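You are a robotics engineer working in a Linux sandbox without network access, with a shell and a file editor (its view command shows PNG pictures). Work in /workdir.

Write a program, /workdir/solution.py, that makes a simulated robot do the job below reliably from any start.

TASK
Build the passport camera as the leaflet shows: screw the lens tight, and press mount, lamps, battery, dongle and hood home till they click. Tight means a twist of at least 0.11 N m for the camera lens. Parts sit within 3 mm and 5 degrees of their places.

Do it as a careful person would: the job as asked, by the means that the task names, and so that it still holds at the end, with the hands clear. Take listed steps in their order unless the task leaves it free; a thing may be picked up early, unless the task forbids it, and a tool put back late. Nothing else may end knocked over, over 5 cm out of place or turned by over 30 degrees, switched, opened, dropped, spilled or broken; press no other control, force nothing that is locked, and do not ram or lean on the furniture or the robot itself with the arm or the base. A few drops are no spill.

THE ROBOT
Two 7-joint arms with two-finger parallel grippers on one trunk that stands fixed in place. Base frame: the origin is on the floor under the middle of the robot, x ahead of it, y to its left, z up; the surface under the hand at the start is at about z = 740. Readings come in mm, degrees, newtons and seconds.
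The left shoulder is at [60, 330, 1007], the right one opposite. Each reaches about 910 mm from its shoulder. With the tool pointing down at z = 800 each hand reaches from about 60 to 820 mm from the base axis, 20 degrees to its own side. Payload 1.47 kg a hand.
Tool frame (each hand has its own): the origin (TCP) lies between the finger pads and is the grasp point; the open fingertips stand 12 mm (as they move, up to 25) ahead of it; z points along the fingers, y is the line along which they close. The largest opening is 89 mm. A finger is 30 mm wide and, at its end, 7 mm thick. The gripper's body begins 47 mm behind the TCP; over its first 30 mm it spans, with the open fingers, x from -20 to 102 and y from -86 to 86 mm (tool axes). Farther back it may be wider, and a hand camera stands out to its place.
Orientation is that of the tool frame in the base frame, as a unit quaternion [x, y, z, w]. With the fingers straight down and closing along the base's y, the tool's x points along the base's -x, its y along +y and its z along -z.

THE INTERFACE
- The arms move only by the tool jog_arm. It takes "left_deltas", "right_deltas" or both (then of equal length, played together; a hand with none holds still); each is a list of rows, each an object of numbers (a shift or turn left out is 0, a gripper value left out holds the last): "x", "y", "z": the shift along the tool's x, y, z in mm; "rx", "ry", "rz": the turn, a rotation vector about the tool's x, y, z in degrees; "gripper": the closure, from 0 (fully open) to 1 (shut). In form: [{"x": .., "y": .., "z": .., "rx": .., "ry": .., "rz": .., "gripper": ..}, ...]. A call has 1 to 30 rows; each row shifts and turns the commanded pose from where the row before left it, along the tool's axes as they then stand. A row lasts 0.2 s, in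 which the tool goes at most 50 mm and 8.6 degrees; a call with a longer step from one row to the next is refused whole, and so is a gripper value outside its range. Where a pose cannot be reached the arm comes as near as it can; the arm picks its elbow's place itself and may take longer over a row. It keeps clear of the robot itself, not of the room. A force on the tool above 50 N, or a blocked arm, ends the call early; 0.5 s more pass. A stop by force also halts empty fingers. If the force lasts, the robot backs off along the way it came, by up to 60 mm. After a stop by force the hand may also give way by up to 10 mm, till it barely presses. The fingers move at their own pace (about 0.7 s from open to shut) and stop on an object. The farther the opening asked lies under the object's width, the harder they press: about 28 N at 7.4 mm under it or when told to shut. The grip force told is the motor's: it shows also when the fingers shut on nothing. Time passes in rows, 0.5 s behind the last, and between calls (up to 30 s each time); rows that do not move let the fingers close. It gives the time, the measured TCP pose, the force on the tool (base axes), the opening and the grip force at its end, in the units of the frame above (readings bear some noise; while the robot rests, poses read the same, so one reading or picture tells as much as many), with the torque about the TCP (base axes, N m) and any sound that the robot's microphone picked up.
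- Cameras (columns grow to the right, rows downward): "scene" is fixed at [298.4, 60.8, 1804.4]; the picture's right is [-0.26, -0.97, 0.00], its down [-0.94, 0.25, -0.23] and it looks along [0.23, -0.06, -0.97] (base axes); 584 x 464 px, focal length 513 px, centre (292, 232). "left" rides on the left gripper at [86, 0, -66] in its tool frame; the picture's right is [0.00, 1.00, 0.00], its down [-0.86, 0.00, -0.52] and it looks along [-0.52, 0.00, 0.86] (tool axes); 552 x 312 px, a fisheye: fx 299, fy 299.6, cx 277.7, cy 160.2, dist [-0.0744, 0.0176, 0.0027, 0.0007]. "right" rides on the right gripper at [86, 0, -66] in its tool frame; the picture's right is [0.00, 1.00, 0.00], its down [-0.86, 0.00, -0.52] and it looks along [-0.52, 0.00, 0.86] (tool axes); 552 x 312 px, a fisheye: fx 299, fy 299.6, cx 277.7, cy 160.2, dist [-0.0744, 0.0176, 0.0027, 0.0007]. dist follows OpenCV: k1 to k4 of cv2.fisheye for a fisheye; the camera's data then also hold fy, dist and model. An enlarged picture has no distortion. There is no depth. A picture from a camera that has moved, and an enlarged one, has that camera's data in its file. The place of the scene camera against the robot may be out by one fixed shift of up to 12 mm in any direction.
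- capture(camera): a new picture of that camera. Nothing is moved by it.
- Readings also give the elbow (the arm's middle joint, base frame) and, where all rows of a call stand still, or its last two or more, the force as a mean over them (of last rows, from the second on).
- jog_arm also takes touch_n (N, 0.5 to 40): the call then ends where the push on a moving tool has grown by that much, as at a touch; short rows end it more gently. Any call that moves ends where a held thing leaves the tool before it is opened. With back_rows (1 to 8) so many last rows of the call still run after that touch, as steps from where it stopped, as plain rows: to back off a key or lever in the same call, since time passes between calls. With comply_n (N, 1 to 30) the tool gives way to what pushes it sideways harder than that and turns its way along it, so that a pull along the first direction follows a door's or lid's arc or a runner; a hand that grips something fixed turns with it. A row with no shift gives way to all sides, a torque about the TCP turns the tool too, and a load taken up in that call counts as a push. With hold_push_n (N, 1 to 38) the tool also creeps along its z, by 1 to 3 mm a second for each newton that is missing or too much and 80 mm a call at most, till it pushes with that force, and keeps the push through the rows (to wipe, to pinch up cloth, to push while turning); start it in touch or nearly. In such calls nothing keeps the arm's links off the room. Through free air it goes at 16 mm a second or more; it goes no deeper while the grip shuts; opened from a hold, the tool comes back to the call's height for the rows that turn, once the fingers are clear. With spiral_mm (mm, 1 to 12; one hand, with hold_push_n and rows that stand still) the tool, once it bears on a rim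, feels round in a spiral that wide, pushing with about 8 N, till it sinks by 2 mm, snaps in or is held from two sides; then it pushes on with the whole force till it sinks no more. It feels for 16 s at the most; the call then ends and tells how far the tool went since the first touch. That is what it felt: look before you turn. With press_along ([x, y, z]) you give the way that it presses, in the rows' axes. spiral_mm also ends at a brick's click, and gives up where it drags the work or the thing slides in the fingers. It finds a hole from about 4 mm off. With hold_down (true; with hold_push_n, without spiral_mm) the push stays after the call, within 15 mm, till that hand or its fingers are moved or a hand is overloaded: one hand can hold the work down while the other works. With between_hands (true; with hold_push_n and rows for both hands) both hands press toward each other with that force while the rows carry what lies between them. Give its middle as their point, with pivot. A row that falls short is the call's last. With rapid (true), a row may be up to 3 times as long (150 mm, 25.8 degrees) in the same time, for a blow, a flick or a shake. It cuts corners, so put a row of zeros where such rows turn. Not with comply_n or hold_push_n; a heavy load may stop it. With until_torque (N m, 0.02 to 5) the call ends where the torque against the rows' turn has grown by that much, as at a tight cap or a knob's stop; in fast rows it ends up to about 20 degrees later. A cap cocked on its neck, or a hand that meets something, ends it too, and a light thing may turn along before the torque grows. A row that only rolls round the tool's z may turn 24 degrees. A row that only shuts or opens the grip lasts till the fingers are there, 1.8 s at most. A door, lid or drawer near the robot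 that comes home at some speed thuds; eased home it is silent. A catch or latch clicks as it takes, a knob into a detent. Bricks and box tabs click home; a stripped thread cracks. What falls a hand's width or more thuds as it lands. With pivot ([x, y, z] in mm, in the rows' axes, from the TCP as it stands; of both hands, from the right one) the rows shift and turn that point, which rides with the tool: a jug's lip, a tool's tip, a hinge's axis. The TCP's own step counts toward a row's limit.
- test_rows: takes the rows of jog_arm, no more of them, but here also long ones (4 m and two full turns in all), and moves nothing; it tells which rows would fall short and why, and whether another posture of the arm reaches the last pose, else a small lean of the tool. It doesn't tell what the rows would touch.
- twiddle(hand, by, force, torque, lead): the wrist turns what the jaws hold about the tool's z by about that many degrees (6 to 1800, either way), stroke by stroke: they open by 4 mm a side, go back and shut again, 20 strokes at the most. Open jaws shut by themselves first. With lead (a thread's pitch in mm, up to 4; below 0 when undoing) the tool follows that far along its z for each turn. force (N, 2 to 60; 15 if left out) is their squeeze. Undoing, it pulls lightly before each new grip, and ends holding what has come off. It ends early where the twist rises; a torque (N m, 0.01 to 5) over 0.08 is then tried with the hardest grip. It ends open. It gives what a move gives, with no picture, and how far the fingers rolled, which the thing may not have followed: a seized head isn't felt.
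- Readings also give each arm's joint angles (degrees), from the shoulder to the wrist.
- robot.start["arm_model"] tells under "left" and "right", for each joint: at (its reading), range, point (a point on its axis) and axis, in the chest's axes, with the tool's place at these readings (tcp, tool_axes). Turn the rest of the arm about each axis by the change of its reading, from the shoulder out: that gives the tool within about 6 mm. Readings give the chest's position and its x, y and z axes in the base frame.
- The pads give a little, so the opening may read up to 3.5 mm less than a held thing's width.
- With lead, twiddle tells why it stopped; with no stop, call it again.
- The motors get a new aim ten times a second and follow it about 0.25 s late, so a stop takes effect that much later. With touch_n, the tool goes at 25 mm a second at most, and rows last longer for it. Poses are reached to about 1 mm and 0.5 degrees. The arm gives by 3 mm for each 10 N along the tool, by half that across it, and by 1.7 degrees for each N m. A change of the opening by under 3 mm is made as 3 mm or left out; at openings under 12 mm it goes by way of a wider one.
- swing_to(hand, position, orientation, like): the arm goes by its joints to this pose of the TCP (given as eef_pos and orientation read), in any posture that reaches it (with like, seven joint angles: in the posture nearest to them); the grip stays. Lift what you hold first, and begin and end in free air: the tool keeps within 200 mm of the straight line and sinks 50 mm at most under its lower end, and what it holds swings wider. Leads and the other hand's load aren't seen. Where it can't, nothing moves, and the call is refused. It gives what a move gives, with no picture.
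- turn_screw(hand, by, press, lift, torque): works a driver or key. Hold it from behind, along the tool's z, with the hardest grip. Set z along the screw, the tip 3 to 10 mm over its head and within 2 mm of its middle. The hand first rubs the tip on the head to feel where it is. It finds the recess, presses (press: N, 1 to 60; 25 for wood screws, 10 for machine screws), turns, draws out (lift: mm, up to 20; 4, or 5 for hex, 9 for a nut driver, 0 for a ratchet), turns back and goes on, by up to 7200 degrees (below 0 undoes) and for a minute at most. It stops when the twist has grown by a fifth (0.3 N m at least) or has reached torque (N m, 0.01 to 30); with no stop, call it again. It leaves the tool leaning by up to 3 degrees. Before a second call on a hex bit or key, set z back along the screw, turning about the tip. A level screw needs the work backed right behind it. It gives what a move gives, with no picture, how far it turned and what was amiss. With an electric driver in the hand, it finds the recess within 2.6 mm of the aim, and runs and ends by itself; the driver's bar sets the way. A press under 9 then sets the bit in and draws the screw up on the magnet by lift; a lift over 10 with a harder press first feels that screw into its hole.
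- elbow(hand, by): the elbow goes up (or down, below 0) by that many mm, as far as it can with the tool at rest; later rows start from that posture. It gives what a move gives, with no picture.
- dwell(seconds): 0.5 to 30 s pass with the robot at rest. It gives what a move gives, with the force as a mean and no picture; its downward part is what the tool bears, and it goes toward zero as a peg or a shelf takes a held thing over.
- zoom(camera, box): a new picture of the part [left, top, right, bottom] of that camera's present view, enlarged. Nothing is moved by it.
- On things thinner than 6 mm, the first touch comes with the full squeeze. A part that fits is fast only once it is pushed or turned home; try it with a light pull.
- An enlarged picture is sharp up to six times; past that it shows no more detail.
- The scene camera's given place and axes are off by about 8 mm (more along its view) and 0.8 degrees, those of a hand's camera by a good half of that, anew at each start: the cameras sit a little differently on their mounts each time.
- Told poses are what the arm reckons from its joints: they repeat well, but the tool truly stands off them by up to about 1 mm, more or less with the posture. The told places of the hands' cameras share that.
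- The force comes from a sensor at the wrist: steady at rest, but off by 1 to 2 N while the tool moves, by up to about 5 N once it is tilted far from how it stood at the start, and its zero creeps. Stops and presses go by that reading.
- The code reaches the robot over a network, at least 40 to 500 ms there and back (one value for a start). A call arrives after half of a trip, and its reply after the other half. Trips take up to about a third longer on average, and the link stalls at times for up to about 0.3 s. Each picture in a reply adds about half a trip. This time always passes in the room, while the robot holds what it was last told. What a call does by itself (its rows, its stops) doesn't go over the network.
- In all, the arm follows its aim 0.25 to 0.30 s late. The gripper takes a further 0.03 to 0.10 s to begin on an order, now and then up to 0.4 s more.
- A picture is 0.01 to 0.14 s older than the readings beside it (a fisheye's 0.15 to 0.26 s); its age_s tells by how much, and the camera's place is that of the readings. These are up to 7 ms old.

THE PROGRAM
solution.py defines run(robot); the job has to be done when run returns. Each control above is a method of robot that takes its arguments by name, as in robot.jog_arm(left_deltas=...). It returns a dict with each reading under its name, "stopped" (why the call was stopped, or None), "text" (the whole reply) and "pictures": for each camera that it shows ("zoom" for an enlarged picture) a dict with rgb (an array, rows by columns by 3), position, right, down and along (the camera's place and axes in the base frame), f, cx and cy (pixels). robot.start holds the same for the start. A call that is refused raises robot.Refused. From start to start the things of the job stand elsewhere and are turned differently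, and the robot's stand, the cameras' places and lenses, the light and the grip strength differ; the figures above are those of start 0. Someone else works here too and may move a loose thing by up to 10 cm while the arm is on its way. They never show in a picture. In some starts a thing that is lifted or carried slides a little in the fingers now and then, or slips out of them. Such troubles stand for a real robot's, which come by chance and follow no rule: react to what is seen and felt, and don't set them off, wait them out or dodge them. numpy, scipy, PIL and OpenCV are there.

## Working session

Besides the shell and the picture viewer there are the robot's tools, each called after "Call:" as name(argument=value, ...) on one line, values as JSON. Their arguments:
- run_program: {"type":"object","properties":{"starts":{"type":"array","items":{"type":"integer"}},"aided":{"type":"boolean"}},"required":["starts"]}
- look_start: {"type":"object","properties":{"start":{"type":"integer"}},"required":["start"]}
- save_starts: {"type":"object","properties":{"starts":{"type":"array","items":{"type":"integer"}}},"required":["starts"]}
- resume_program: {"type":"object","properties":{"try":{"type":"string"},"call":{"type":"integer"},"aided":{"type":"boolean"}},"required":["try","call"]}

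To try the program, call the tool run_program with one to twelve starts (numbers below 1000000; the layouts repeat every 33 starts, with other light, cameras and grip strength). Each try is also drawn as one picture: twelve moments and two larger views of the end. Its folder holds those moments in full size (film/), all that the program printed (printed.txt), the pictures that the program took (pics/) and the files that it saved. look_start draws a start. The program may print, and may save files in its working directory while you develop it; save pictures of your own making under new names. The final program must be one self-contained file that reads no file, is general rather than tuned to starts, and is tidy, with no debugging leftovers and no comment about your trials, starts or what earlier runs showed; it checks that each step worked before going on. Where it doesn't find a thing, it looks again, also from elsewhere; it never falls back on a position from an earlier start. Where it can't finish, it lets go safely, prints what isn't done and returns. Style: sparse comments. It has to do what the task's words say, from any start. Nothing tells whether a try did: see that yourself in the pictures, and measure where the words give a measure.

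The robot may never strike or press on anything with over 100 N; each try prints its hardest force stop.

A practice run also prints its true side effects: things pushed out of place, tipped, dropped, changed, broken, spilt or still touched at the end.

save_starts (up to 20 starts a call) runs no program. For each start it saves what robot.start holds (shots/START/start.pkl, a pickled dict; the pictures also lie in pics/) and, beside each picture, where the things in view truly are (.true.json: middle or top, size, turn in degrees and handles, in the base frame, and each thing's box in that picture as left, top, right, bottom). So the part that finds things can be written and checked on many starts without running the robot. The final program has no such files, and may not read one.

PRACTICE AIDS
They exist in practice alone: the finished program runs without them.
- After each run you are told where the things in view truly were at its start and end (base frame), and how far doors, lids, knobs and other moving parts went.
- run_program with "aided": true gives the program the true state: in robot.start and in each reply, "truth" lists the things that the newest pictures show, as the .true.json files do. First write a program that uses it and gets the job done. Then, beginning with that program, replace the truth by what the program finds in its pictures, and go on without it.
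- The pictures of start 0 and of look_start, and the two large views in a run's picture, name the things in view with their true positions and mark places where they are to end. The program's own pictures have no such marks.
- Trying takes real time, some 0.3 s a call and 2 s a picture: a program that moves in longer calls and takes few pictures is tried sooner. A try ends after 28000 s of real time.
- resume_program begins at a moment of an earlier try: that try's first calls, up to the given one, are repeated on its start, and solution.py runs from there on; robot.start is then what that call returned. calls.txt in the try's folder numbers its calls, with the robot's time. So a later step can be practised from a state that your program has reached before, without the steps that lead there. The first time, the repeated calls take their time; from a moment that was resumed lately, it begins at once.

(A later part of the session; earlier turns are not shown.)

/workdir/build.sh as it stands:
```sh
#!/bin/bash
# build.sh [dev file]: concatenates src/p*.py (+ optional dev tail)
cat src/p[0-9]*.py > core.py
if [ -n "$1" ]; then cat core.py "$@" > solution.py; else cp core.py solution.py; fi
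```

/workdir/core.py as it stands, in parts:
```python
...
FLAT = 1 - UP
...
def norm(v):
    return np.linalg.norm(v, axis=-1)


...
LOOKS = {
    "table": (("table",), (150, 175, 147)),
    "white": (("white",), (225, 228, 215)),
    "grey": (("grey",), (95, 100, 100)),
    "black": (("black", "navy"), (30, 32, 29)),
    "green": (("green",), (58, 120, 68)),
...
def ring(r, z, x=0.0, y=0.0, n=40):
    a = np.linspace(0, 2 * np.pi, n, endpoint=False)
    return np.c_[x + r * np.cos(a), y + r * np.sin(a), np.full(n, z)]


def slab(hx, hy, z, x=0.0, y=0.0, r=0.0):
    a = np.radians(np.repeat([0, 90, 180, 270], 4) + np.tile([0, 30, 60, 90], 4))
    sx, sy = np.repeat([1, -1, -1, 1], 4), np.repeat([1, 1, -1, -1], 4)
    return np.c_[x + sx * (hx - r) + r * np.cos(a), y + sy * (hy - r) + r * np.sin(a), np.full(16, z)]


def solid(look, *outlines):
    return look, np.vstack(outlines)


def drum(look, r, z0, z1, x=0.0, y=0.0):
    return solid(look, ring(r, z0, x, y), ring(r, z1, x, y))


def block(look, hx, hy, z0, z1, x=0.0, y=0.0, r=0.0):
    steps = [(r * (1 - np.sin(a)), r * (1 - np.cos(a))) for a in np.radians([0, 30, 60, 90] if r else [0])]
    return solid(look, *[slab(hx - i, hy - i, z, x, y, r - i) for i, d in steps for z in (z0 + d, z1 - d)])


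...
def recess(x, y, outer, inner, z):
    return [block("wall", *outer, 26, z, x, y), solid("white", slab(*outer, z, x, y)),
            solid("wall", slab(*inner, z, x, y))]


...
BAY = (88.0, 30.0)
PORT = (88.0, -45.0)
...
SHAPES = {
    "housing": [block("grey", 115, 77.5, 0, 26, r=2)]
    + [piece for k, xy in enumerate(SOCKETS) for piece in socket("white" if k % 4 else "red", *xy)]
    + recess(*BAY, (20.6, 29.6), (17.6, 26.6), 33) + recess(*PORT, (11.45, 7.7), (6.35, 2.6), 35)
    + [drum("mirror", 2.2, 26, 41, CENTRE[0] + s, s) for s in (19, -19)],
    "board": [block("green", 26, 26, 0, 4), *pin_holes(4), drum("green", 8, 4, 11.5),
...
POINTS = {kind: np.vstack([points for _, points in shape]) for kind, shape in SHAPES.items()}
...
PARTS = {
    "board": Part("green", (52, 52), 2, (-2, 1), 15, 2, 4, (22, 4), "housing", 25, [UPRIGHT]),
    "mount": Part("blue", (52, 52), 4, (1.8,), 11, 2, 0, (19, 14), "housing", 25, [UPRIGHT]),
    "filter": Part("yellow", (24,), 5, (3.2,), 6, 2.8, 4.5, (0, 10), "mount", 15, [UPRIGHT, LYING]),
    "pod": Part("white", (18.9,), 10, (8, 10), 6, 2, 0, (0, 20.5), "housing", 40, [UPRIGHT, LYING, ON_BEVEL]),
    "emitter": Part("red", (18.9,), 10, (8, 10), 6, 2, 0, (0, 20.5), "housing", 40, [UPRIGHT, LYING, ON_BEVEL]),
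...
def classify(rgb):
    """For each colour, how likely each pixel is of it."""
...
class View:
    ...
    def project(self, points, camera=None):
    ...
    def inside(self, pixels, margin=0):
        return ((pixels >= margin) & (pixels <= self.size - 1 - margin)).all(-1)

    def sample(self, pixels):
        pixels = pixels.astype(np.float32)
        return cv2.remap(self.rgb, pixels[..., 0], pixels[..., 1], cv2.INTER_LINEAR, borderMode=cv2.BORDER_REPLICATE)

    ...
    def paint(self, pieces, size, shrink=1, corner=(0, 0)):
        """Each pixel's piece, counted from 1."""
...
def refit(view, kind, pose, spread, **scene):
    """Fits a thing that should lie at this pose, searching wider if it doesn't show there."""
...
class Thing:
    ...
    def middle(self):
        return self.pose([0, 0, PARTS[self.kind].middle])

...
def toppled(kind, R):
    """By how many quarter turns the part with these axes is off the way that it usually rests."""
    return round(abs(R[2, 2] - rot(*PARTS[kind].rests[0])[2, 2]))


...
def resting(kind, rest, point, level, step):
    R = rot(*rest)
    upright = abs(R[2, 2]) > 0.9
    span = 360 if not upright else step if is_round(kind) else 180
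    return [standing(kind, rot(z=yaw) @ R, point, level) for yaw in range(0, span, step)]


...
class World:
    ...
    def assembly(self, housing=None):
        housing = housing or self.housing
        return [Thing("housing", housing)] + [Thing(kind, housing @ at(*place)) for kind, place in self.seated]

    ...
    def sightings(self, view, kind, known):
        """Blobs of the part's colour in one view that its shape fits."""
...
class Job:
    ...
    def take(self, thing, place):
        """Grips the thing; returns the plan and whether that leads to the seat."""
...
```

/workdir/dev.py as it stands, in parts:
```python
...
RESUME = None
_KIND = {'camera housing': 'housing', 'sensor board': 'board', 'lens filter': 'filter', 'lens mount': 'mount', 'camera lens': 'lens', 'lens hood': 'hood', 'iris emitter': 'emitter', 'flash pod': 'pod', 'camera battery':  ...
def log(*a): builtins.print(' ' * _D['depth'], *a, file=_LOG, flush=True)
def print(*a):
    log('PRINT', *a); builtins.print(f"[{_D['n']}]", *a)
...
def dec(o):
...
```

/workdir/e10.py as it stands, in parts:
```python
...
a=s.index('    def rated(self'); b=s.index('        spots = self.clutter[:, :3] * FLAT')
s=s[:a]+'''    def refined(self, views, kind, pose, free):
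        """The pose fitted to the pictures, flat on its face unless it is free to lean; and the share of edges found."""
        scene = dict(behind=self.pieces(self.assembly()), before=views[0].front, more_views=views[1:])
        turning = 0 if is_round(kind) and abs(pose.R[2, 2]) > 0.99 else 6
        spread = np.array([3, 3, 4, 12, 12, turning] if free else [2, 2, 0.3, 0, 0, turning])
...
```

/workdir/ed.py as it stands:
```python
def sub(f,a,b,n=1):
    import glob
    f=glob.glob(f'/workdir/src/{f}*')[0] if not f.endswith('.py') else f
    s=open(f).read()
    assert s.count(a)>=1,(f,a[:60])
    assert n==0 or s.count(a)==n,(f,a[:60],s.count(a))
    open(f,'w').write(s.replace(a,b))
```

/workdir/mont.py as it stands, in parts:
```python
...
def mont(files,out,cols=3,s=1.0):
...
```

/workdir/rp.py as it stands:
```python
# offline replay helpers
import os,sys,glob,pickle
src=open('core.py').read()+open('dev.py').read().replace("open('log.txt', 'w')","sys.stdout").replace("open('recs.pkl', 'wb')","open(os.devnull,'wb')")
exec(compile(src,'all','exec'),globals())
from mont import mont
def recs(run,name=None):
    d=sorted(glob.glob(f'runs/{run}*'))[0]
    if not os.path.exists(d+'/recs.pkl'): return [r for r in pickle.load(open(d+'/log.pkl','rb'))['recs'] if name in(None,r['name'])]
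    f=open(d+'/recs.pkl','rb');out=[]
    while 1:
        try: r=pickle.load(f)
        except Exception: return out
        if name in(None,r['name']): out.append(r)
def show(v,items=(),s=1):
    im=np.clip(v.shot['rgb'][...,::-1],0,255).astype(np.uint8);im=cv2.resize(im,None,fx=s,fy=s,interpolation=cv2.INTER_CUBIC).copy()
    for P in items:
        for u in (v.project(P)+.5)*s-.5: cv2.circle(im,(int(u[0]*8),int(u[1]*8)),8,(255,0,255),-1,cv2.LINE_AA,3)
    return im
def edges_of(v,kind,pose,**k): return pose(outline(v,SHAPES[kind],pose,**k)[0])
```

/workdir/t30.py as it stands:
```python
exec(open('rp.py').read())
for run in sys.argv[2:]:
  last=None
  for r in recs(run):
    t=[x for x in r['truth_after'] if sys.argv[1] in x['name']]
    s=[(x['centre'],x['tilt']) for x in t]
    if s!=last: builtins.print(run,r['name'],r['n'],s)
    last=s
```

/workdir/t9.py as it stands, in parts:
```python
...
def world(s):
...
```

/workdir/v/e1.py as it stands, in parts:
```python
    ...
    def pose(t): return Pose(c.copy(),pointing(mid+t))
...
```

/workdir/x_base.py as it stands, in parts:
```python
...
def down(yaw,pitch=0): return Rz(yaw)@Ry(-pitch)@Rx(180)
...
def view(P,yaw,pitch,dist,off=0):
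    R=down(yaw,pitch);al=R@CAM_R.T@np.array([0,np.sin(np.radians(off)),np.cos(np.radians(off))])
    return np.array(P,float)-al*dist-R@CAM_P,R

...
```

```bash
cd /workdir && cat mont.py; cat > t31.py <<'E'
exec(open('rp.py').read())
ims=[]
def crop(v,p,r=40,s=4):
    u=v.project(np.array(p,float)); 
    if not v.inside(u,5): return None
    im=np.clip(v.shot['rgb'][...,::-1],0,255).astype(np.uint8)
    im=cv2.getRectSubPix(im,(2*r,2*r),tuple(map(float,u)))
    return cv2.resize(im,None,fx=s/2,fy=s/2,interpolation=cv2.INTER_CUBIC)
for run,n,ps in (('023_start13',213,[(838,-114,750),(600,50,770)]),('023_start16',274,[(758,-204,750),(570,-175,770)]),('023_start12',138,[(643,67,776)])):
    r=next(r for r in recs(run,'survey') if r['n']>=n-1)
    vs=dec(r['views'])
    for p in ps:
        row=[crop(v,p) for v in vs]
        ims.append(np.hstack([c if c is not None else np.zeros((160,160,3),np.uint8) for c in row]))
r=next(r for r in recs('023_start16','examine') if r['n']>=280)
ims.append(np.hstack([cv2.resize(show(v),(320,320)) for v in dec(r['views'])]))
cv2.imwrite('v/a.png',np.vstack(ims))
E
python t31.py
```

```text
import sys,cv2,numpy as np
def mont(files,out,cols=3,s=1.0):
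    ims=[cv2.imread(f) if isinstance(f,str) else f for f in files]
    ims=[cv2.resize(i,None,fx=s,fy=s,interpolation=cv2.INTER_AREA if s<1 else cv2.INTER_CUBIC) for i in ims]
    h=max(i.shape[0] for i in ims);w=max(i.shape[1] for i in ims)
    rows=(len(ims)+cols-1)//cols
    M=np.zeros((rows*h,cols*w,3),np.uint8)
    for k,i in enumerate(ims):
        M[k//cols*h:k//cols*h+i.shape[0],k%cols*w:k%cols*w+i.shape[1]]=i
    cv2.imwrite(out,M)
if __name__=='__main__':
    mont(sys.argv[4:],sys.argv[1],int(sys.argv[2]),float(sys.argv[3]))
```

View /workdir/v/a.png

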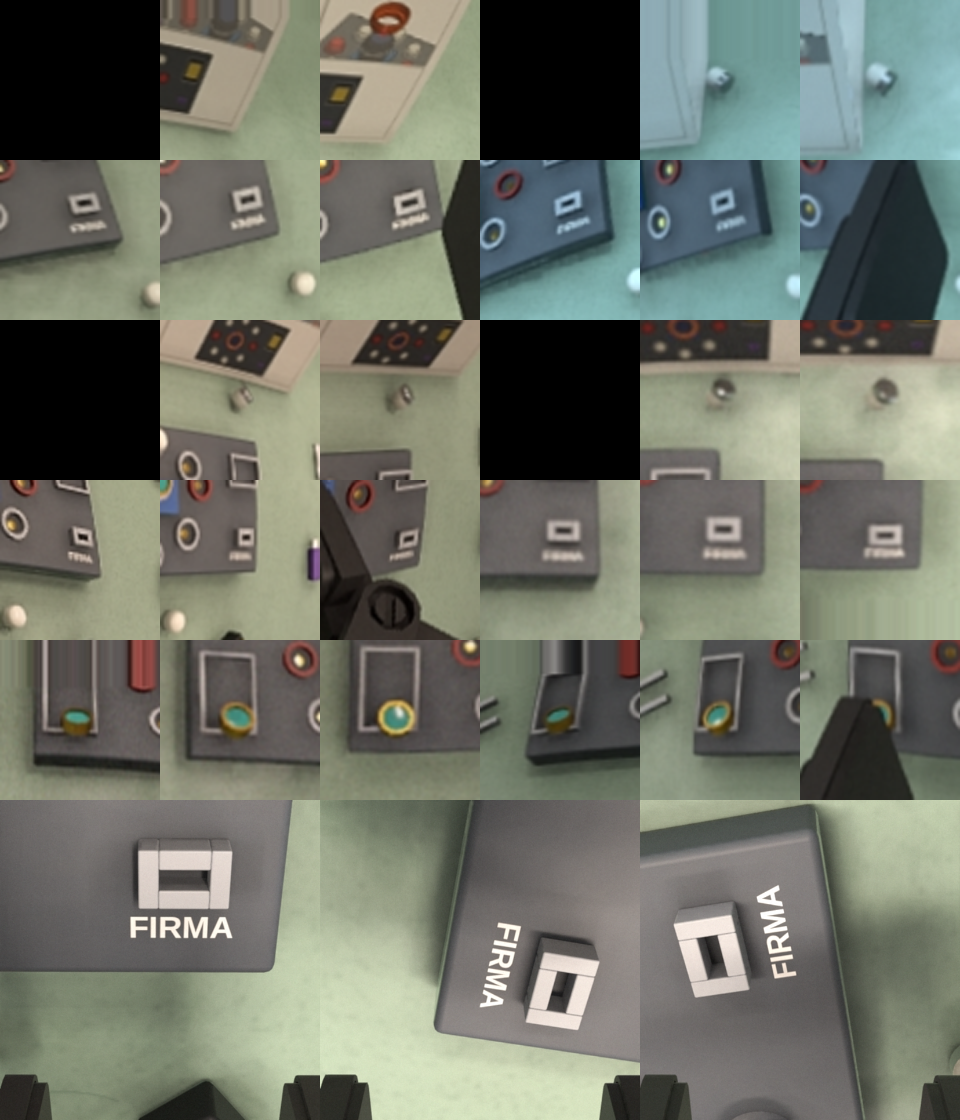

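```bash
cd /workdir && grep -n -B4 -A3 "left the tool" runs/01[0-9]*/log.txt runs/020*/log.txt | grep "MOVED\|left the tool\|1r g" | sed 's/  */ /g; s/runs\///; s/log.txt//' | cut -c1-210 | head -50
```

```text
012_start3/:581: #306 668s L jog_arm 0.0 => <665.4,157.7,862.8 y-15 p0> w39.7 F[-0.3, 0.4, 0.9] stopped in row 5 (left hand): the held thing left the tool; the commanded pose is now the measured one
014_start1/:83: #350 696s R jog_arm 3r hold_push_n=12 => <624.9,40.9,803.5 y91 p0> w41.3 F[0.9, 0.0, 1.4] 3 : the held thing left the tool
014_start1/-86- #352 699s R jog_arm 1r g52 => <624.8,40.9,803.3 y90 p0> w51.6 F[0.4, -0.1, -0.3] heard: snap | 
017_start7/:118: #70 133s L jog_arm 5r hold_push_n=2 => <708.5,8.7,812.0 y-15 p14> w18.9 F[-0.7, -0.2, 0.8] 5 : the held thing left the tool
018_start10/-430- #221 393s R jog_arm 1r g0 => <550.6,-179.3,772.6 y30 p0> w18.7 F[-0.1, 0.3, 0.1] 
018_start10/-433- !! MOVED flash pod [551.0, -180.0, 750.0] yaw-143.0 -> [523.0, -125.0, 753.0] yaw-135.0 tilt36
018_start10/:434: #222 396s R jog_arm 13r => <509.8,-70.9,823.8 y38 p0> w0.0 F[-0.1, 0.5, -0.2] 9 : the held thing left the tool
018_start10/-815- #437 808s R jog_arm 1r g0 => <381.0,-159.3,772.2 y0 p-0> w51.9 F[0.0, 0.2, 0.1] 
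018_start10/-818- !! MOVED camera battery [381.0, -160.0, 751.0] yaw-180.0 -> [393.0, -170.0, 751.0] yaw151.0 tilt0
018_start10/:819: #438 809s R jog_arm 12r => <382.9,-146.6,825.0 y1 p0> w8.6 F[0.0, 0.3, -0.1] 6 : the held thing left the tool
018_start5/:772: #425 925s L jog_arm 5r => <561.1,16.6,872.5 y-45 p0> w40.4 F[-1.0, -0.2, 0.0] 2 : the held thing left the tool
019_start10/-101- #60 95s L jog_arm 1r g44 => <681.6,474.2,764.3 y39 p-0> w51.9 F[0.2, 0.1, 0.1] 
019_start10/-104- !! MOVED lens mount [681.0, 473.0, 747.0] yaw39.0 -> [622.0, 324.0, 753.0] yaw32.0 tilt10
019_start10/:105: #61 98s L jog_arm 20r => <595.9,280.7,817.9 y30 p0> w42.9 F[0.4, 0.1, 0.3] 12 : the held thing left the tool
019_start10/-413- #212 414s R jog_arm 1r g11 => <640.3,-265.0,773.8 y15 p-0> w18.7 F[-0.2, 0.6, 0.0] 
019_start10/-416- !! MOVED iris emitter [503.0, -153.0, 750.0] yaw81.0 -> [594.0, -91.0, 750.0] yaw-6.0 tilt0
019_start10/:417: #213 417s R jog_arm 18r => <586.4,-29.5,825.5 y35 p-0> w11.3 F[0.2, 0.0, 0.0] 13 : the held thing left the tool
019_start11/-686- #380 707s R jog_arm 1r g11 => <659.4,-156.5,766.1 y-4 p0> w18.8 F[0.3, 0.0, 0.3] 
019_start11/-689- !! MOVED signing dongle [649.0, -156.0, 746.0] yaw85.0 -> [427.0, -140.0, 746.0] yaw93.0 tilt90
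019_start11/:690: #381 710s R jog_arm 14r => <440.5,-139.9,795.7 y-0 p0> w10.8 F[0.3, -0.2, 0.1] 14 : the held thing left the tool
019_start11/:870: #487 997s L jog_arm 5r => <667.9,123.2,875.3 y-0 p-0> w39.6 F[0.0, -0.5, 0.1] 3 : the held thing left the tool
019_start8/:766: #426 842s L jog_arm 5r hold_push_n=2 => <460.6,21.7,863.1 y-30 p0> w40.2 F[0.1, 0.4, 1.0] 5 : the held thing left the tool
020_start12/:750: #424 842s R jog_arm 5r => <699.7,-47.6,881.2 y0 p14> w40.0 F[-0.2, 0.2, -0.2] 4 : the held thing left the tool
020_start12/:859: #473 940s R jog_arm 5r hold_push_n=32 => <698.1,-48.0,852.1 y0 p9> w43.2 F[-1.1, 0.4, 3.0] 5 : the held thing left the tool
020_start12/-864- !! MOVED lens hood [689.0, -49.0, 827.0] yaw90.0 -> [696.0, -49.0, 830.0] yaw89.0 tilt8
020_start12/:865: #478 949s R jog_arm 5r => <699.3,-47.9,849.5 y0 p10> w36.7 F[-1.2, 1.7, -0.9] 5 : the held thing left the tool
020_start12/:1143: #586 1169s R jog_arm 5r => <696.7,-48.7,844.1 y-0 p9> w38.0 F[-3.0, -0.3, 2.8] 5 : the held thing left the tool
020_start13/-475- #251 454s R jog_arm 1r g11 => <479.5,214.6,775.3 y60 p7> w18.9 F[0.1, -0.7, -0.5] 
020_start13/-478- !! MOVED flash pod [455.0, 163.0, 750.0] yaw-7.0 -> [491.0, 124.0, 750.0] yaw95.0 tilt0
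020_start13/:479: #252 456s R jog_arm 17r => <521.8,183.8,863.2 y60 p7> w10.9 F[0.5, -0.8, -0.2] heard: thud | 8 : the held thing left the tool
020_start15/:745: #415 860s L jog_arm 5r => <605.0,77.7,876.2 y-15 p-0> w40.0 F[-0.1, 0.5, 0.2] 3 : the held thing left the tool
020_start16/:776: #434 854s L jog_arm 5r hold_push_n=32 => <638.0,-61.4,842.7 y-30 p15> w38.1 F[-1.9, 0.9, 2.5] heard: pop | 5 : the held thing left the tool
020_start16/:777: #435 854s L jog_arm 5r hold_push_n=35 => <637.7,-61.3,842.3 y-30 p15> w41.1 F[-1.2, 0.4, 0.8] 1 : the held thing left the tool
020_start16/:781: #439 861s L jog_arm 5r => <641.9,-65.7,862.0 y-30 p15> w40.5 F[-1.0, 1.3, 3.0] 5 : the held thing left the tool
020_start18/:698: #399 944s L jog_arm 5r => <699.7,125.6,875.4 y-30 p-0> w40.0 F[-0.2, 0.2, 0.1] 3 : the held thing left the tool
020_start19/:836: #480 1062s L jog_arm 5r => <652.6,120.3,873.9 y-30 p0> w40.0 F[0.4, 0.0, 0.9] 3 : the held thing left the tool
```

```bash
cd /workdir && cat > t32.py <<'E'
exec(open('rp.py').read())
r=next(r for r in recs('023_start16','examine') if r['n']>=280)
job=dec(r['job']); H=job.world.housing
ims=[]
for v in dec(r['views']):
    h,_=refit(v,'housing',H,[3,3,.7,0,0,1],before=v.front)
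    g=np.stack(np.meshgrid(np.arange(60,120,.15),np.arange(-25,-85,-.15),[26.]),-1)[:,:,0]
    im=v.sample(v.project(h(g)))[...,::-1].clip(0,255).astype(np.uint8).copy()
    w=classify(im[...,::-1].astype(np.float32))['white']>.5
    w&=(g[...,1]<-55)&(g[...,1]>-72)&(g[...,0]<110)
    builtins.print(g[w].min(0),g[w].max(0))
E
python t32.py; cat t22.py
```

```text
[ 73.9 -65.6  26. ] [102.1 -55.1  26. ]
[ 74.1 -71.9  26. ] [109.9 -55.1  26. ]
[ 73.8 -65.3  26. ] [102.  -58.4  26. ]
exec(open('rp.py').read())
import collections,time
_D['live']=False
P_=builtins.print
out=collections.defaultdict(list)
def desc(t,tr):
    P=t.pose(POINTS[t.kind]);e=(P.max(0)+P.min(0))/2-tr['centre']
    return f"[{t.score:.2f} t{np.degrees(np.arccos(np.clip(t.pose.R[2,2],-1,1))):.0f} b{bearing(t.pose.R[:,2]):.0f} e{norm(e):.1f}]"
for d in sorted(sum([glob.glob(f'runs/{a}*') for a in sys.argv[1:]],[])):
    if not os.path.exists(d+'/log.pkl'): continue
    for r in recs(d[5:],'examine'):
        job=dec(r['job']);th=dec(r['args'][1]);view=dec(r['views'][0]);world=job.world;kind=th.kind
        t0=time.process_time()
        c=[x for x in r['truth_after'] if _KIND.get(x['name'])==kind]
        if not c: continue
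        tr=min(c,key=lambda x:norm(x['centre']-th.middle))
        if os.environ.get("K") and kind not in os.environ["K"]: continue
        g=world.guesses(view,th)
        P=g[0].pose(POINTS[kind]);e=(P.max(0)+P.min(0))/2-tr['centre']
        tilt=np.degrees(np.arccos(np.clip(g[0].pose.R[2,2],-1,1)))
        out[kind].append((g[0].score,g[0].plain,time.process_time()-t0))
        if norm(e)>2.6 or abs(tilt-tr['tilt'])>2 or not g[0].plain: P_(d[5:].replace('start',''),r['n'],kind,'true',tr['tilt'],'PLAIN'*int(g[0].plain),*[desc(t,tr) for t in g[:3]])
for k,v in out.items():
    v=np.array(v);P_(k,len(v),np.percentile(v[:,0],[0,10,50]).round(2).tolist(),v[:,1].mean().round(2),v[:,2].max().round(1))
```

```bash
cd /workdir && cat > e12.py <<'E'
from ed import sub
sub('p2','''    "housing": [block("grey", 115, 77.5, 0, 26, r=2)]
''','''    "housing": [block("grey", 115, 77.5, 0, 26, r=2), solid("mirror", slab(15.5, 5, 26, PORT[0], PORT[1] - 17))]
''')
sub('p2','''    + recess(*BAY, (20.6, 29.6), (17.6, 26.6), 33) + recess(*PORT, (11.45, 7.7), (6.35, 2.6), 35)
''','''    + recess(*BAY, (20.6, 29.6), (17.6, 26.6), 33) + [solid("grey", slab(12.5, 21.5, 33, *BAY))]
    + recess(*PORT, (11.45, 7.7), (6.35, 2.6), 35)
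''')
sub('p3','''def match(view, kind, poses, radius, known=()):
    """Slides each pose's picture over the view, up to radius mm; gives the best pose and its score."""
''','''def telltales(kind):
    """The colours that a part is told by."""
    return LOOKS[PARTS[kind].colour][0] + {"filter": ("teal",), "battery": ("yellow",)}.get(kind, ())


def telling(view, kind, known, size, shrink=1):
    """The pixels at which neither the fingers nor the known pieces may show the part's colours."""
    pieces = [*known, *view.front]
    shows = [LOOKS[look][0] or {"wall": ("white", "black"), "mirror": ("white", "black", "red")}.get(look) for look, _ in pieces]
    clear = [True] + [bool(colours) and not set(colours) & set(telltales(kind)) for colours in shows]
    return np.array(clear)[view.paint(pieces, size, shrink)]


def match(view, kind, poses, radius, known=()):
    """Slides each pose's picture over the view, up to radius mm; gives the best pose and its score."""
''')
sub('p3','''    seen = np.float32(view.paint([*view.front, *known], size, shrink) == 0)
''','''    seen = np.float32(telling(view, kind, known, size, shrink))
''')
sub('p3','''    main = PARTS[kind].colour if kind in PARTS else "grey"
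''','''    main = telltales(kind)[0]
''')
sub('p3','''    """The colours that a part is told by."""
    return LOOKS[PARTS[kind].colour][0] + {''','''    """The colours that a thing is told by."""
    return LOOKS[PARTS[kind].colour if kind in PARTS else "grey"][0] + {''')
sub('p2','''    "finger": ((), (30, 32, 29)),
''','''    "finger": ((), (30, 32, 29)),
    "paper": ((), (100, 115, 100)),
''')
sub('p4','self.leaflet = [solid("mirror", ','self.leaflet = [solid("paper", ')
sub('p4','''        part = PARTS[kind]
        colours = LOOKS[part.colour][0] + {"filter": ("teal",), "battery": ("yellow",)}.get(kind, ())
        known = known + [piece for piece in self.pieces(self.assembly())
                         if piece[0] != "grey" and set(LOOKS[piece[0]][0] or colours) & set(colours)]
        free = view.paint(view.front + known, tuple(view.size)) == 0
''','''        part, known = PARTS[kind], self.scenery()
        free = telling(view, kind, known, tuple(view.size))
''')
sub('p4','def sightings(self, view, kind, known):','def sightings(self, view, kind):')
sub('p4','self.sightings(view, kind, self.leaflet)','self.sightings(view, kind)')
sub('p4','for c in colours) * free','for c in telltales(kind)) * free')
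sub('p4','''    def obstacles(self''','''    def scenery(self):
        return self.pieces(self.assembly()) + self.leaflet

    def obstacles(self''')
sub('p4','match(view, kind, poses, slide)','match(view, kind, poses, slide, self.scenery())')
sub('p4','''        self.loose = []
        self.clutter''','''        self.loose = []
        self.letdowns = []
        self.clutter''')
sub('p4','''        for thing in sorted(seen, key=lambda t: -t.score + 0.5 * (t.kind == "pod")):
''','''        for thing in sorted(seen, key=lambda t: self.doubt(t) - t.score):
''')
sub('p4','''    def find_parts(self''','''    def doubt(self, thing):
        """What speaks against a sighting: pods look like any glint, and some places have let the hand down."""
        letdowns = sum(t.kind == thing.kind and norm((t.middle - thing.middle) * FLAT) < 25 for t in self.letdowns)
        return 0.5 * (thing.kind == "pod") + 0.25 * letdowns

    def find_parts(self''')
sub('p7','''            plan, seats = self.take(thing, place)
            if seats:''','''            world.letdowns.append(copy(thing))
            plan, seats = self.take(thing, place)
            world.letdowns.pop()
            if seats:''')
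E
python e12.py && ./build.sh && cat > t33.py <<'E'
exec(open('rp.py').read())
import collections,time
P_=builtins.print
tot=collections.Counter()
for d in sorted(sum([glob.glob(f'runs/{a}*') for a in sys.argv[1:]],[])):
    if not os.path.exists(d+'/log.pkl'): continue
    for r in recs(d[5:],'survey'):
        if not r['truth_after'] or len(r['views'])<6: continue
        w=dec(r['after']).world;vs=dec(r['views'])
        if w.housing is None: continue
        w.letdowns=[];w.leaflet=[('paper',p) for _,p in w.leaflet]
        old=w.loose
        w.find_parts(vs)
        seats=[(k,w.housing(p)) for k,p in w.seated]
        T=[(_KIND[t['name']],np.array(t['centre']),t['tilt']) for t in r['truth_after'] if t['name']!='camera housing']
        T=[t for t in T if not any(k==t[0] and norm((p-t[1])[:2])<6 for k,p in seats)]
        def judge(L):
            mid=lambda t:t.pose(POINTS[t.kind]).mean(0)
            return ([f"-{k}{c[:2].astype(int).tolist()}t{ti}" for k,c,ti in T if not any(t.kind==k and norm((mid(t)-c)[:2])<20 for t in L)]
              +[f"+{t.kind}{t.middle[:2].astype(int).tolist()}:{t.score:.2f}" for t in L if not any(t.kind==k and norm((mid(t)-c)[:2])<20 for k,c,_ in T)])
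        a,b=judge(old),judge(w.loose);tot['n']+=1;tot['old']+=len(a);tot['new']+=len(b)
        if b: P_(d[5:].replace('start',''),r['n'],len(a),*b)
P_(tot)
E
(python t33.py 023 > v/o1.txt 2>&1 &  python t33.py 022 020 019 > v/o2.txt 2>&1; wait); cat v/o1.txt v/o2.txt | cut -c1-160
```

```text
Traceback (most recent call last):
  File "/workdir/t33.py", line 15, in <module>
    T=[(_KIND[t['name']],np.array(t['centre']),t['tilt']) for t in r['truth_after'] if t['name']!='camera housing']
        ~~~~~^^^^^^^^^^^
KeyError: 'board rest'
019_10 214 0 -pod[701, -280]t0 +pod[827, -233]:0.42
019_8 20 2 -pod[610, -376]t0 +pod[534, 118]:0.20
019_8 62 0 -pod[430, -375]t0 +pod[558, 76]:0.09
Traceback (most recent call last):
  File "/workdir/t33.py", line 15, in <module>
    T=[(_KIND[t['name']],np.array(t['centre']),t['tilt']) for t in r['truth_after'] if t['name']!='camera housing']
        ~~~~~^^^^^^^^^^^
KeyError: 'board rest'
```

```bash
cd /workdir && sed -i "s/if t\['name'\]!='camera housing'\]/if t['name'] in _KIND and t['name']!='camera housing']/" t33.py && (python t33.py 023 > v/o1.txt 2>&1 &  python t33.py 022 020 019 > v/o2.txt 2>&1; wait); cat v/o1.txt v/o2.txt | cut -c1-160; python t30.py rest 023_start0 020_start12| head
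```

```text
023_12 20 1 +battery[518, 12]:0.49
023_12 153 2 +battery[517, 12]:0.50
023_12 215 2 +battery[517, 10]:0.48
023_13 241 2 -pod[838, -114]t90 +pod[720, -185]:0.03
023_13 326 2 -pod[838, -114]t90
023_13 382 2 -pod[838, -114]t90 +pod[699, -184]:0.04
023_13 432 2 -pod[838, -114]t90 +pod[491, -507]:-0.03
023_16 302 2 -pod[758, -204]t142 +pod[538, 119]:-0.06
023_16 342 2 -pod[758, -204]t142 +pod[722, -346]:-0.01
023_16 366 2 -pod[758, -204]t142 +pod[719, -343]:-0.02
023_16 422 2 -pod[758, -204]t142 +pod[723, -344]:0.04
023_16 479 2 -pod[758, -204]t142 +pod[720, -343]:-0.01
Counter({'n': 50, 'old': 43, 'new': 20})
019_10 214 0 -pod[701, -280]t0 +pod[827, -233]:0.42
019_8 20 2 -pod[610, -376]t0 +pod[534, 118]:0.20
019_8 62 0 -pod[430, -375]t0 +pod[558, 76]:0.09
020_12 20 1 +battery[518, 11]:0.48
022_12 20 1 +battery[518, 12]:0.49
022_12 184 1 +battery[517, 10]:0.47
022_12 276 0 -emitter[702, -373]t142
022_12 312 0 -emitter[702, -373]t142
022_12 329 0 -emitter[702, -373]t142
022_12 351 3 -emitter[702, -373]t142 +battery[517, 11]:0.48 +emitter[664, -85]:-0.08
022_12 369 0 -emitter[702, -373]t142
022_12 387 0 -emitter[702, -373]t142 +emitter[704, -96]:-0.07
022_12 404 0 -emitter[702, -373]t142
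022_13 386 2 -pod[704, -265]t142 +pod[715, -174]:-0.02
022_13 409 0 -pod[704, -265]t142 +pod[490, -507]:-0.05
022_13 523 1 +pod[566, -14]:0.30
022_16 478 0 -emitter[651, -286]t142 +emitter[624, -11]:-0.07
022_16 498 0 -emitter[651, -286]t142 +emitter[642, 20]:-0.04
022_16 536 0 -emitter[651, -286]t142
022_16 554 0 -emitter[651, -286]t142 +emitter[618, -8]:-0.02
022_16 572 2 -emitter[651, -286]t142 +emitter[623, -11]:-0.03
022_16 590 3 -pod[608, -539]t0 -emitter[651, -286]t142 +emitter[640, 20]:-0.09 +pod[655, -288]:0.23
022_16 604 0 -emitter[651, -286]t142 +emitter[623, -10]:-0.08
022_16 622 0 -emitter[651, -286]t142 +emitter[616, -6]:-0.04
Counter({'n': 103, 'old': 74, 'new': 41})
023_start0 survey 20 []
020_start12 survey 20 [([661.0, 213.0, 745.0], 0)]
020_start12 sight 39 []
020_start12 examine 56 [([661.0, 213.0, 745.0], 0)]
020_start12 sight 61 []
020_start12 examine 72 [([661.0, 213.0, 745.0], 0)]
020_start12 sight 77 []
020_start12 examine 214 [([661.0, 213.0, 745.0], 0)]
020_start12 sight 219 []
020_start12 examine 278 [([661.0, 213.0, 745.0], 0)]
```

```bash
cd /workdir && cat > e13.py <<'E'
from ed import sub
sub('p4','''                pose, score = max((match(view, kind, resting(kind, rest, point, level, 30), 14, known)
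                                   for rest in part.rests[:2 if self.seated else 1]), key=lambda m: m[1])
''','''                pose, score = max((match(view, kind, resting(kind, rest, point, level, 30), 14, known)
                                   for rest in part.rests[:None if self.seated else 1]),
                                  key=lambda m: m[1] - 0.25 * bool(toppled(kind, m[0].R)))
''')
sub('p4','score - 0.4 * toppled(kind, pose.R) - 0.5 * sprawling - aside','score - 0.5 * sprawling - aside')
sub('p4','''return 0.5 * (thing.kind == "pod") + 0.25 * letdowns''','''return 0.5 * (thing.kind == "pod") + 0.25 * (letdowns + bool(toppled(thing.kind, thing.pose.R)))''')
E
python e13.py && ./build.sh && cat > t34.py <<'E'
exec(open('rp.py').read())
P_=builtins.print
def crop(v,p,r=30,s=4):
    u=v.project(np.array(p,float)); 
    if not v.inside(u,5): return np.zeros((120,120,3),np.uint8)
    im=np.clip(v.rgb[...,::-1],0,255).astype(np.uint8)
    im=cv2.getRectSubPix(im,(2*r,2*r),tuple(map(float,u)))
    return cv2.resize(im,None,fx=s/2,fy=s/2,interpolation=cv2.INTER_CUBIC)
ims=[]
for a in sys.argv[1:]:
    run,n,kind,x,y=a.split(',');run=run.replace('_','_start');p=np.array([float(x),float(y),750])
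    r=next(r for r in recs(run,'survey') if r['n']==int(n))
    w=dec(r['after']).world;vs=dec(r['views']);w.letdowns=[];w.leaflet=[('paper',q) for _,q in w.leaflet]
    P_(a,[[f"{t.score:.2f}t{toppled(kind,t.pose.R)}" for t in w.sightings(v,kind) if norm((t.middle-p)[:2])<25] for v in vs])
    ims.append(np.hstack([crop(v,p) for v in vs]))
cv2.imwrite('v/a.png',np.vstack(ims))
E
python t34.py 019_10,214,pod,701,-280 019_10,214,pod,827,-233 019_8,62,pod,430,-375 019_8,62,pod,558,76 023_13,241,pod,838,-114 023_16,302,pod,758,-204 022_12,276,emitter,702,-373 022_16,478,emitter,651,-286
```

```text
019_10,214,pod,701,-280 [['0.30t1'], ['0.01t0'], ['0.50t1'], [], ['0.69t0'], ['0.67t0']]
019_10,214,pod,827,-233 [[], [], [], [], [], ['0.42t0']]
019_8,62,pod,430,-375 [['0.23t0'], ['0.30t2'], [], ['0.19t0'], ['0.19t0'], []]
019_8,62,pod,558,76 [['0.72t2'], [], [], [], [], []]
023_13,241,pod,838,-114 [[], [], [], [], [], ['0.11t0']]
023_16,302,pod,758,-204 [[], ['0.14t0'], ['0.09t0'], [], ['0.07t0'], ['0.59t2']]
022_12,276,emitter,702,-373 [['0.04t2'], ['-0.03t2'], ['-0.25t2'], ['-0.11t0'], ['-0.22t0'], ['0.09t2']]
022_16,478,emitter,651,-286 [['-0.03t2'], ['-0.04t2'], ['-0.21t2'], ['-0.20t0'], ['0.24t2'], ['0.43t2']]
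```

View /workdir/v/a.png

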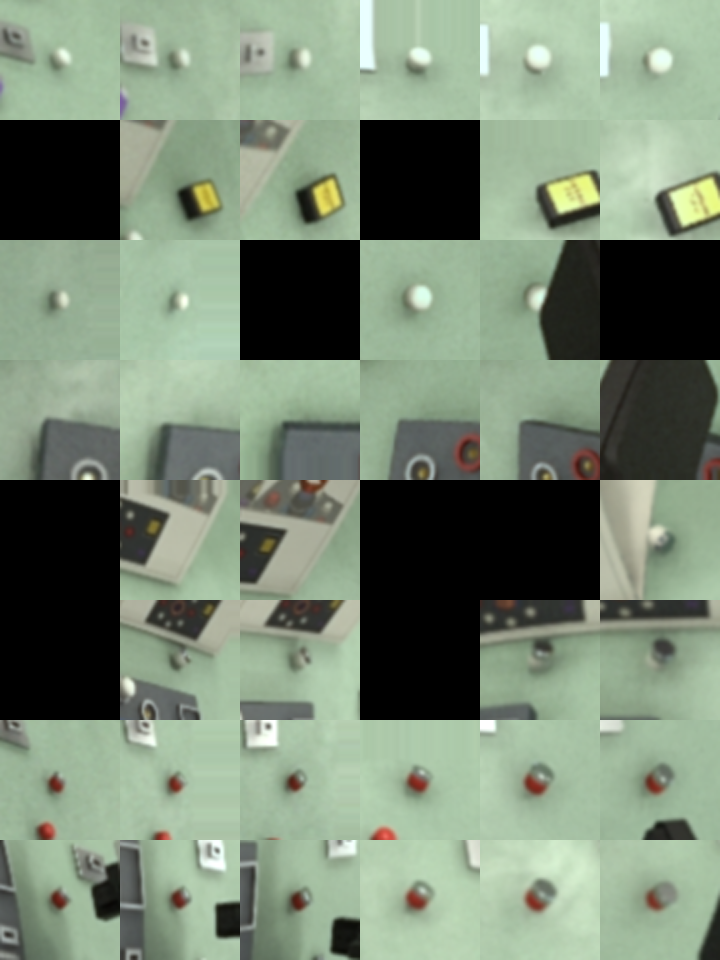

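```bash
cd /workdir && cat > e14.py <<'E'
from ed import sub
sub('p3','''def telltales(kind):
    """The colours that a thing is told by."""
    return LOOKS[PARTS[kind].colour if kind in PARTS else "grey"][0] + {"filter": ("teal",), "battery": ("yellow",)}.get(kind, ())


def telling(view, kind, known, size, shrink=1):
    """The pixels at which neither the fingers nor the known pieces may show the part's colours."""
    pieces = [*known, *view.front]
    shows = [LOOKS[look][0] or {"wall": ("white", "black"), "mirror": ("white", "black", "red")}.get(look) for look, _ in pieces]
    clear = [True] + [bool(colours) and not set(colours) & set(telltales(kind)) for colours in shows]
    return np.array(clear)[view.paint(pieces, size, shrink)]
''','''def telling(pieces, colours):
    """For the table and each of the known pieces: whether these colours would stand out on it."""
    shows = [LOOKS[look][0] or MAY_SHOW.get(look, colours) for look, _ in pieces]
    return np.array([True] + [not set(own) & set(colours) for own in shows])
''')
sub('p2','''    "paper": ((), (100, 115, 100)),
}
''','''    "paper": ((), (100, 115, 100)),
}
MAY_SHOW = {"wall": ("white", "grey", "black"), "mirror": ("white", "grey", "black", "red")}
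''')
sub('p3','''    seen = np.float32(telling(view, kind, known, size, shrink))
''','''    known = [*known, *view.front]
    scene = view.paint(known, size, shrink)
''')
sub('p3','''    main = telltales(kind)[0]
''','''    main = PARTS[kind].colour if kind in PARTS else "grey"
''')
sub('p3','- 0.5) * seen, pad)','- 0.5) * telling(known, LOOKS[look][0])[scene], pad)')
sub('p4','''        free = telling(view, kind, known, tuple(view.size))
''','''        colours = LOOKS[part.colour][0] + {"filter": ("teal",), "battery": ("yellow",)}.get(kind, ())
        free = telling(known + view.front, colours)[view.paint(known + view.front, tuple(view.size))]
''')
sub('p4','for c in telltales(kind)) * free','for c in colours) * free')
sub('p4','''        self.loose = []
        for thing in sorted(seen''','''        for thing in seen:
            thing.score += 0.12 * min(len(thing.alike(seen, 15)) - 1, 3)
        self.loose = []
        for thing in sorted(seen''')
sub('p4','''        letdowns = sum(t.kind == thing.kind and norm((t.middle - thing.middle) * FLAT) < 25 for t in self.letdowns)
''','''        letdowns = len(thing.alike(self.letdowns, 25))
''')
sub('p4','''    def pieces(self):
        return [(look, self.pose(points)) for look, points in SHAPES[self.kind]]
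''','''    def pieces(self):
        return [(look, self.pose(points)) for look, points in SHAPES[self.kind]]

    def alike(self, things, distance):
        return [t for t in things if t.kind == self.kind and norm((t.middle - self.middle) * FLAT) < distance]
''')
E
python e14.py && ./build.sh && (python t33.py 023 018 > v/o1.txt 2>&1 &  python t33.py 022 020 019 > v/o2.txt 2>&1; wait); cat v/o1.txt v/o2.txt | cut -c1-160
```

```text
018_9 22 1 +filter[352, 139]:0.70
023_0 212 0 -lens[488, 400]t0 +lens[799, -213]:0.31
023_0 483 0 -lens[488, 400]t0 +lens[800, -215]:0.35
023_12 20 1 +battery[518, 12]:0.85
023_12 153 2 +battery[517, 12]:0.86
023_12 215 2 +battery[517, 10]:0.84
023_13 241 2 -pod[838, -114]t90 +pod[537, 380]:0.30
023_13 326 2 -pod[838, -114]t90 +pod[643, 172]:0.27
023_13 382 2 -pod[838, -114]t90 +pod[699, -184]:0.28
023_13 432 2 -pod[838, -114]t90 +pod[665, -508]:0.68
Counter({'n': 76, 'old': 46, 'new': 16})
019_8 20 2 -pod[430, -375]t0 +pod[534, 118]:0.32
020_12 20 1 +battery[518, 11]:0.84
022_0 203 0 -lens[488, 400]t0 +lens[799, -216]:0.31
022_0 347 0 -lens[488, 400]t0 +lens[797, -214]:0.42
022_12 20 1 +battery[518, 12]:0.85
022_12 184 1 +battery[517, 10]:0.83
022_12 276 0 -emitter[702, -373]t142 +emitter[687, -97]:0.41
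022_12 312 0 -emitter[702, -373]t142 +emitter[686, -92]:0.48
022_12 351 3 -emitter[702, -373]t142 +battery[517, 11]:0.84 +emitter[687, -95]:0.49
022_12 369 0 -emitter[702, -373]t142 +emitter[689, -99]:0.40
022_12 387 0 -emitter[702, -373]t142 +emitter[690, -95]:0.49
022_13 386 2 -pod[704, -265]t142 +pod[718, -147]:0.66
022_13 523 1 +pod[565, -17]:0.99
022_16 536 0 -emitter[651, -286]t142 +emitter[636, 0]:0.42
022_16 590 3 -emitter[651, -286]t142 +emitter[634, -2]:0.60
022_16 604 0 -emitter[651, -286]t142 +emitter[635, 0]:0.39
Counter({'n': 103, 'old': 74, 'new': 29})
```

```bash
cd /workdir && python t34.py 023_0,212,lens,488,400 023_0,212,lens,799,-213 019_8,20,pod,430,-375 019_8,20,pod,534,118 022_12,276,emitter,687,-97 022_13,386,pod,704,-265 022_13,386,pod,718,-147 023_13,432,pod,665,-508 023_13,241,pod,537,380
```

```text
023_0,212,lens,488,400 [['0.05t0'], [], [], [], [], []]
023_0,212,lens,799,-213 [[], ['-0.08t2'], ['0.07t1'], [], [], ['-0.45t1']]
019_8,20,pod,430,-375 [[], [], [], ['0.30t0'], [], []]
019_8,20,pod,534,118 [['0.20t0', '-0.37t0'], [], [], [], [], []]
022_12,276,emitter,687,-97 [['0.04t0'], ['0.05t0'], ['-0.04t0'], [], ['-0.07t0'], ['-0.21t0']]
022_13,386,pod,704,-265 [['0.38t2'], ['0.13t0'], ['0.46t2'], [], ['0.26t2'], ['0.25t2']]
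022_13,386,pod,718,-147 [['-0.28t0'], ['0.30t0'], ['-0.06t0'], [], ['-0.08t0'], ['-0.33t0', '0.12t0']]
023_13,432,pod,665,-508 [[], [], [], ['0.68t2'], [], []]
023_13,241,pod,537,380 [['-0.23t0'], ['-0.06t0'], ['-0.18t2', '-0.06t2'], [], [], []]
```

View /workdir/v/a.png

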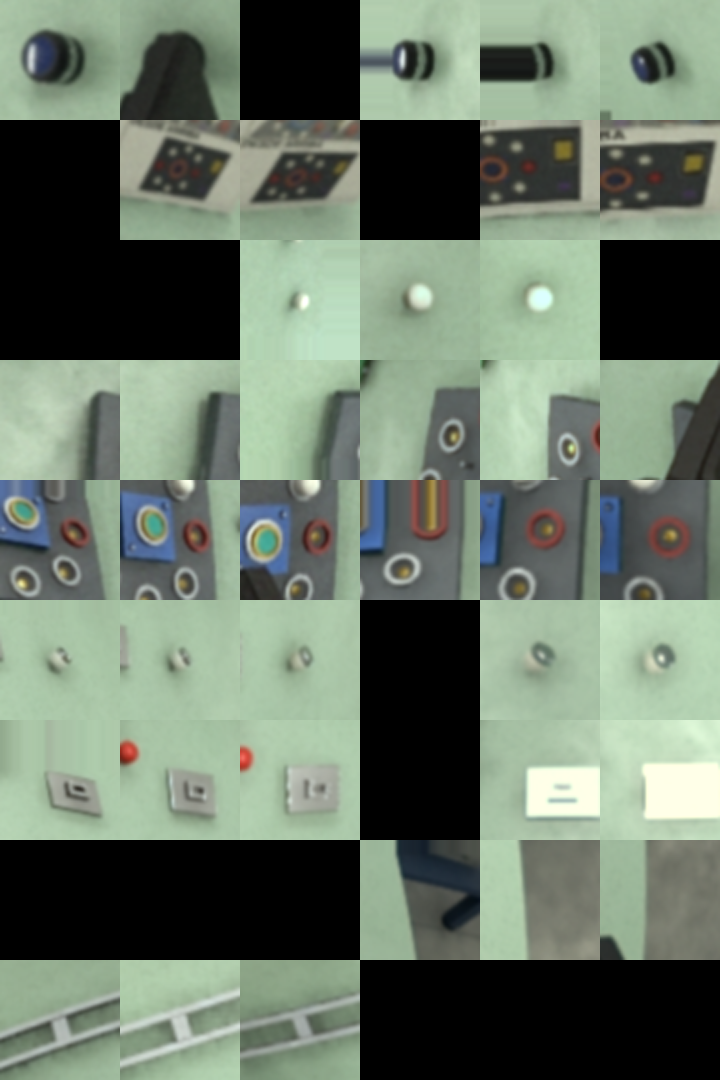

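```bash
cd /workdir && cat > e15.py <<'E'
from ed import sub
sub('p4','''        for thing in seen:
            thing.score += 0.12 * min(len(thing.alike(seen, 15)) - 1, 3)
''','''        votes = [sum(max(other.score + 0.1, 0) for other in thing.alike(seen, 15) if other is not thing) for thing in seen]
        for thing, vote in zip(seen, votes):
            thing.score += 0.3 * min(vote, 1.2)
''')
sub('p2','''[solid("steel", ring(8.5, 0)), drum("mirror", 9.45, 0.9, 6.1), solid(colour, *body)]''','''[solid("mirror", ring(8.5, 0), ring(9.45, 0.9), ring(9.45, 6.1)), solid(colour, *body)]''')
E
python e15.py && ./build.sh && cat > t35.py <<'E'
exec(open('rp.py').read())
P_=builtins.print
r=next(r for r in recs('023_start0','survey') if r['n']==212)
w=dec(r['after']).world;vs=dec(r['views']);w.letdowns=[];w.leaflet=[('paper',q) for _,q in w.leaflet]
v=vs[0]
for known in ([],w.scenery()): P_(match(v,'lens',resting('lens',(0,0),np.array([488,400,760.]),740,30),14,known)[1])
ims=[show(v,[p for _,p in w.leaflet]) for v in (vs[0],vs[2],vs[4],vs[5])]
mont(ims,'v/a.png',2)
P_(w.leaflet[0][1].min(0),w.leaflet[0][1].max(0))
E
python t35.py; (python t33.py 023 018 > v/o1.txt 2>&1 &  python t33.py 022 020 019 > v/o2.txt 2>&1; wait); cat v/o1.txt v/o2.txt | cut -c1-160 | grep -v "^[0-9_]* [0-9]* [0-9] +battery[^ ]* [^ ]*$"
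```

```text
0.17324916744091726
0.17324916744091726
[989.6 203.6 740. ] [1176.5  602.7  760. ]
all:502: RuntimeWarning: divide by zero encountered in divide
all:502: RuntimeWarning: invalid value encountered in divide
018_9 22 1 +filter[352, 139]:0.50
023_16 145 2 -emitter[735, -488]t0 +emitter[637, 2]:1.07
023_16 196 0 -emitter[735, -488]t0 +emitter[638, -122]:1.07
023_16 274 2 -emitter[735, -488]t0 +emitter[636, -122]:0.97
023_16 302 2 -emitter[735, -488]t0 +emitter[634, -4]:0.95
023_16 342 2 -emitter[735, -488]t0 +emitter[636, -2]:1.07
023_16 366 2 -emitter[735, -488]t0 +emitter[638, -122]:1.11
023_16 394 2 -emitter[735, -488]t0 +emitter[639, -120]:1.10
023_16 449 2 -pod[608, -539]t0 -emitter[735, -488]t0 +pod[590, 540]:inf +emitter[638, -2]:1.10
023_16 479 2 -emitter[735, -488]t0 +emitter[637, -123]:1.08
Counter({'n': 76, 'old': 46, 'new': 24})
all:502: RuntimeWarning: divide by zero encountered in divide
019_8 20 2 -pod[610, -376]t0 +pod[534, 118]:0.20
020_16 152 0 -emitter[735, -488]t0 +emitter[636, -122]:0.92
022_12 276 0 -emitter[702, -373]t142 +emitter[691, -100]:0.90
022_12 312 0 -emitter[702, -373]t142 +emitter[691, -94]:0.84
022_12 329 0 -emitter[702, -373]t142 +emitter[687, -107]:0.93
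022_12 351 3 -emitter[702, -373]t142 +emitter[692, -108]:1.17 +battery[517, 11]:0.84
022_12 369 0 -emitter[702, -373]t142 +emitter[691, -106]:0.90
022_12 404 0 -emitter[702, -373]t142 +emitter[687, -106]:0.94
022_13 523 1 +pod[565, -17]:0.99
022_16 116 0 -emitter[735, -488]t0 +emitter[634, 3]:1.14
022_16 140 4 -emitter[735, -488]t0 +emitter[638, -122]:1.09
022_16 181 2 -emitter[735, -488]t0 +emitter[635, -122]:1.10
022_16 223 0 -emitter[735, -488]t0 +emitter[638, -120]:1.04
022_16 478 0 -emitter[651, -286]t142 +emitter[638, -120]:0.97
022_16 498 0 -emitter[651, -286]t142 +emitter[637, -3]:0.86
022_16 536 0 -emitter[651, -286]t142 +emitter[633, -1]:1.03
022_16 554 0 -emitter[651, -286]t142 +emitter[634, -2]:0.51
022_16 590 3 -emitter[651, -286]t142 +emitter[632, 4]:0.94
022_16 604 0 -emitter[651, -286]t142 +emitter[632, 1]:0.94
022_16 622 0 -emitter[651, -286]t142 +emitter[636, -3]:0.88
Counter({'n': 103, 'old': 74, 'new': 43})
```

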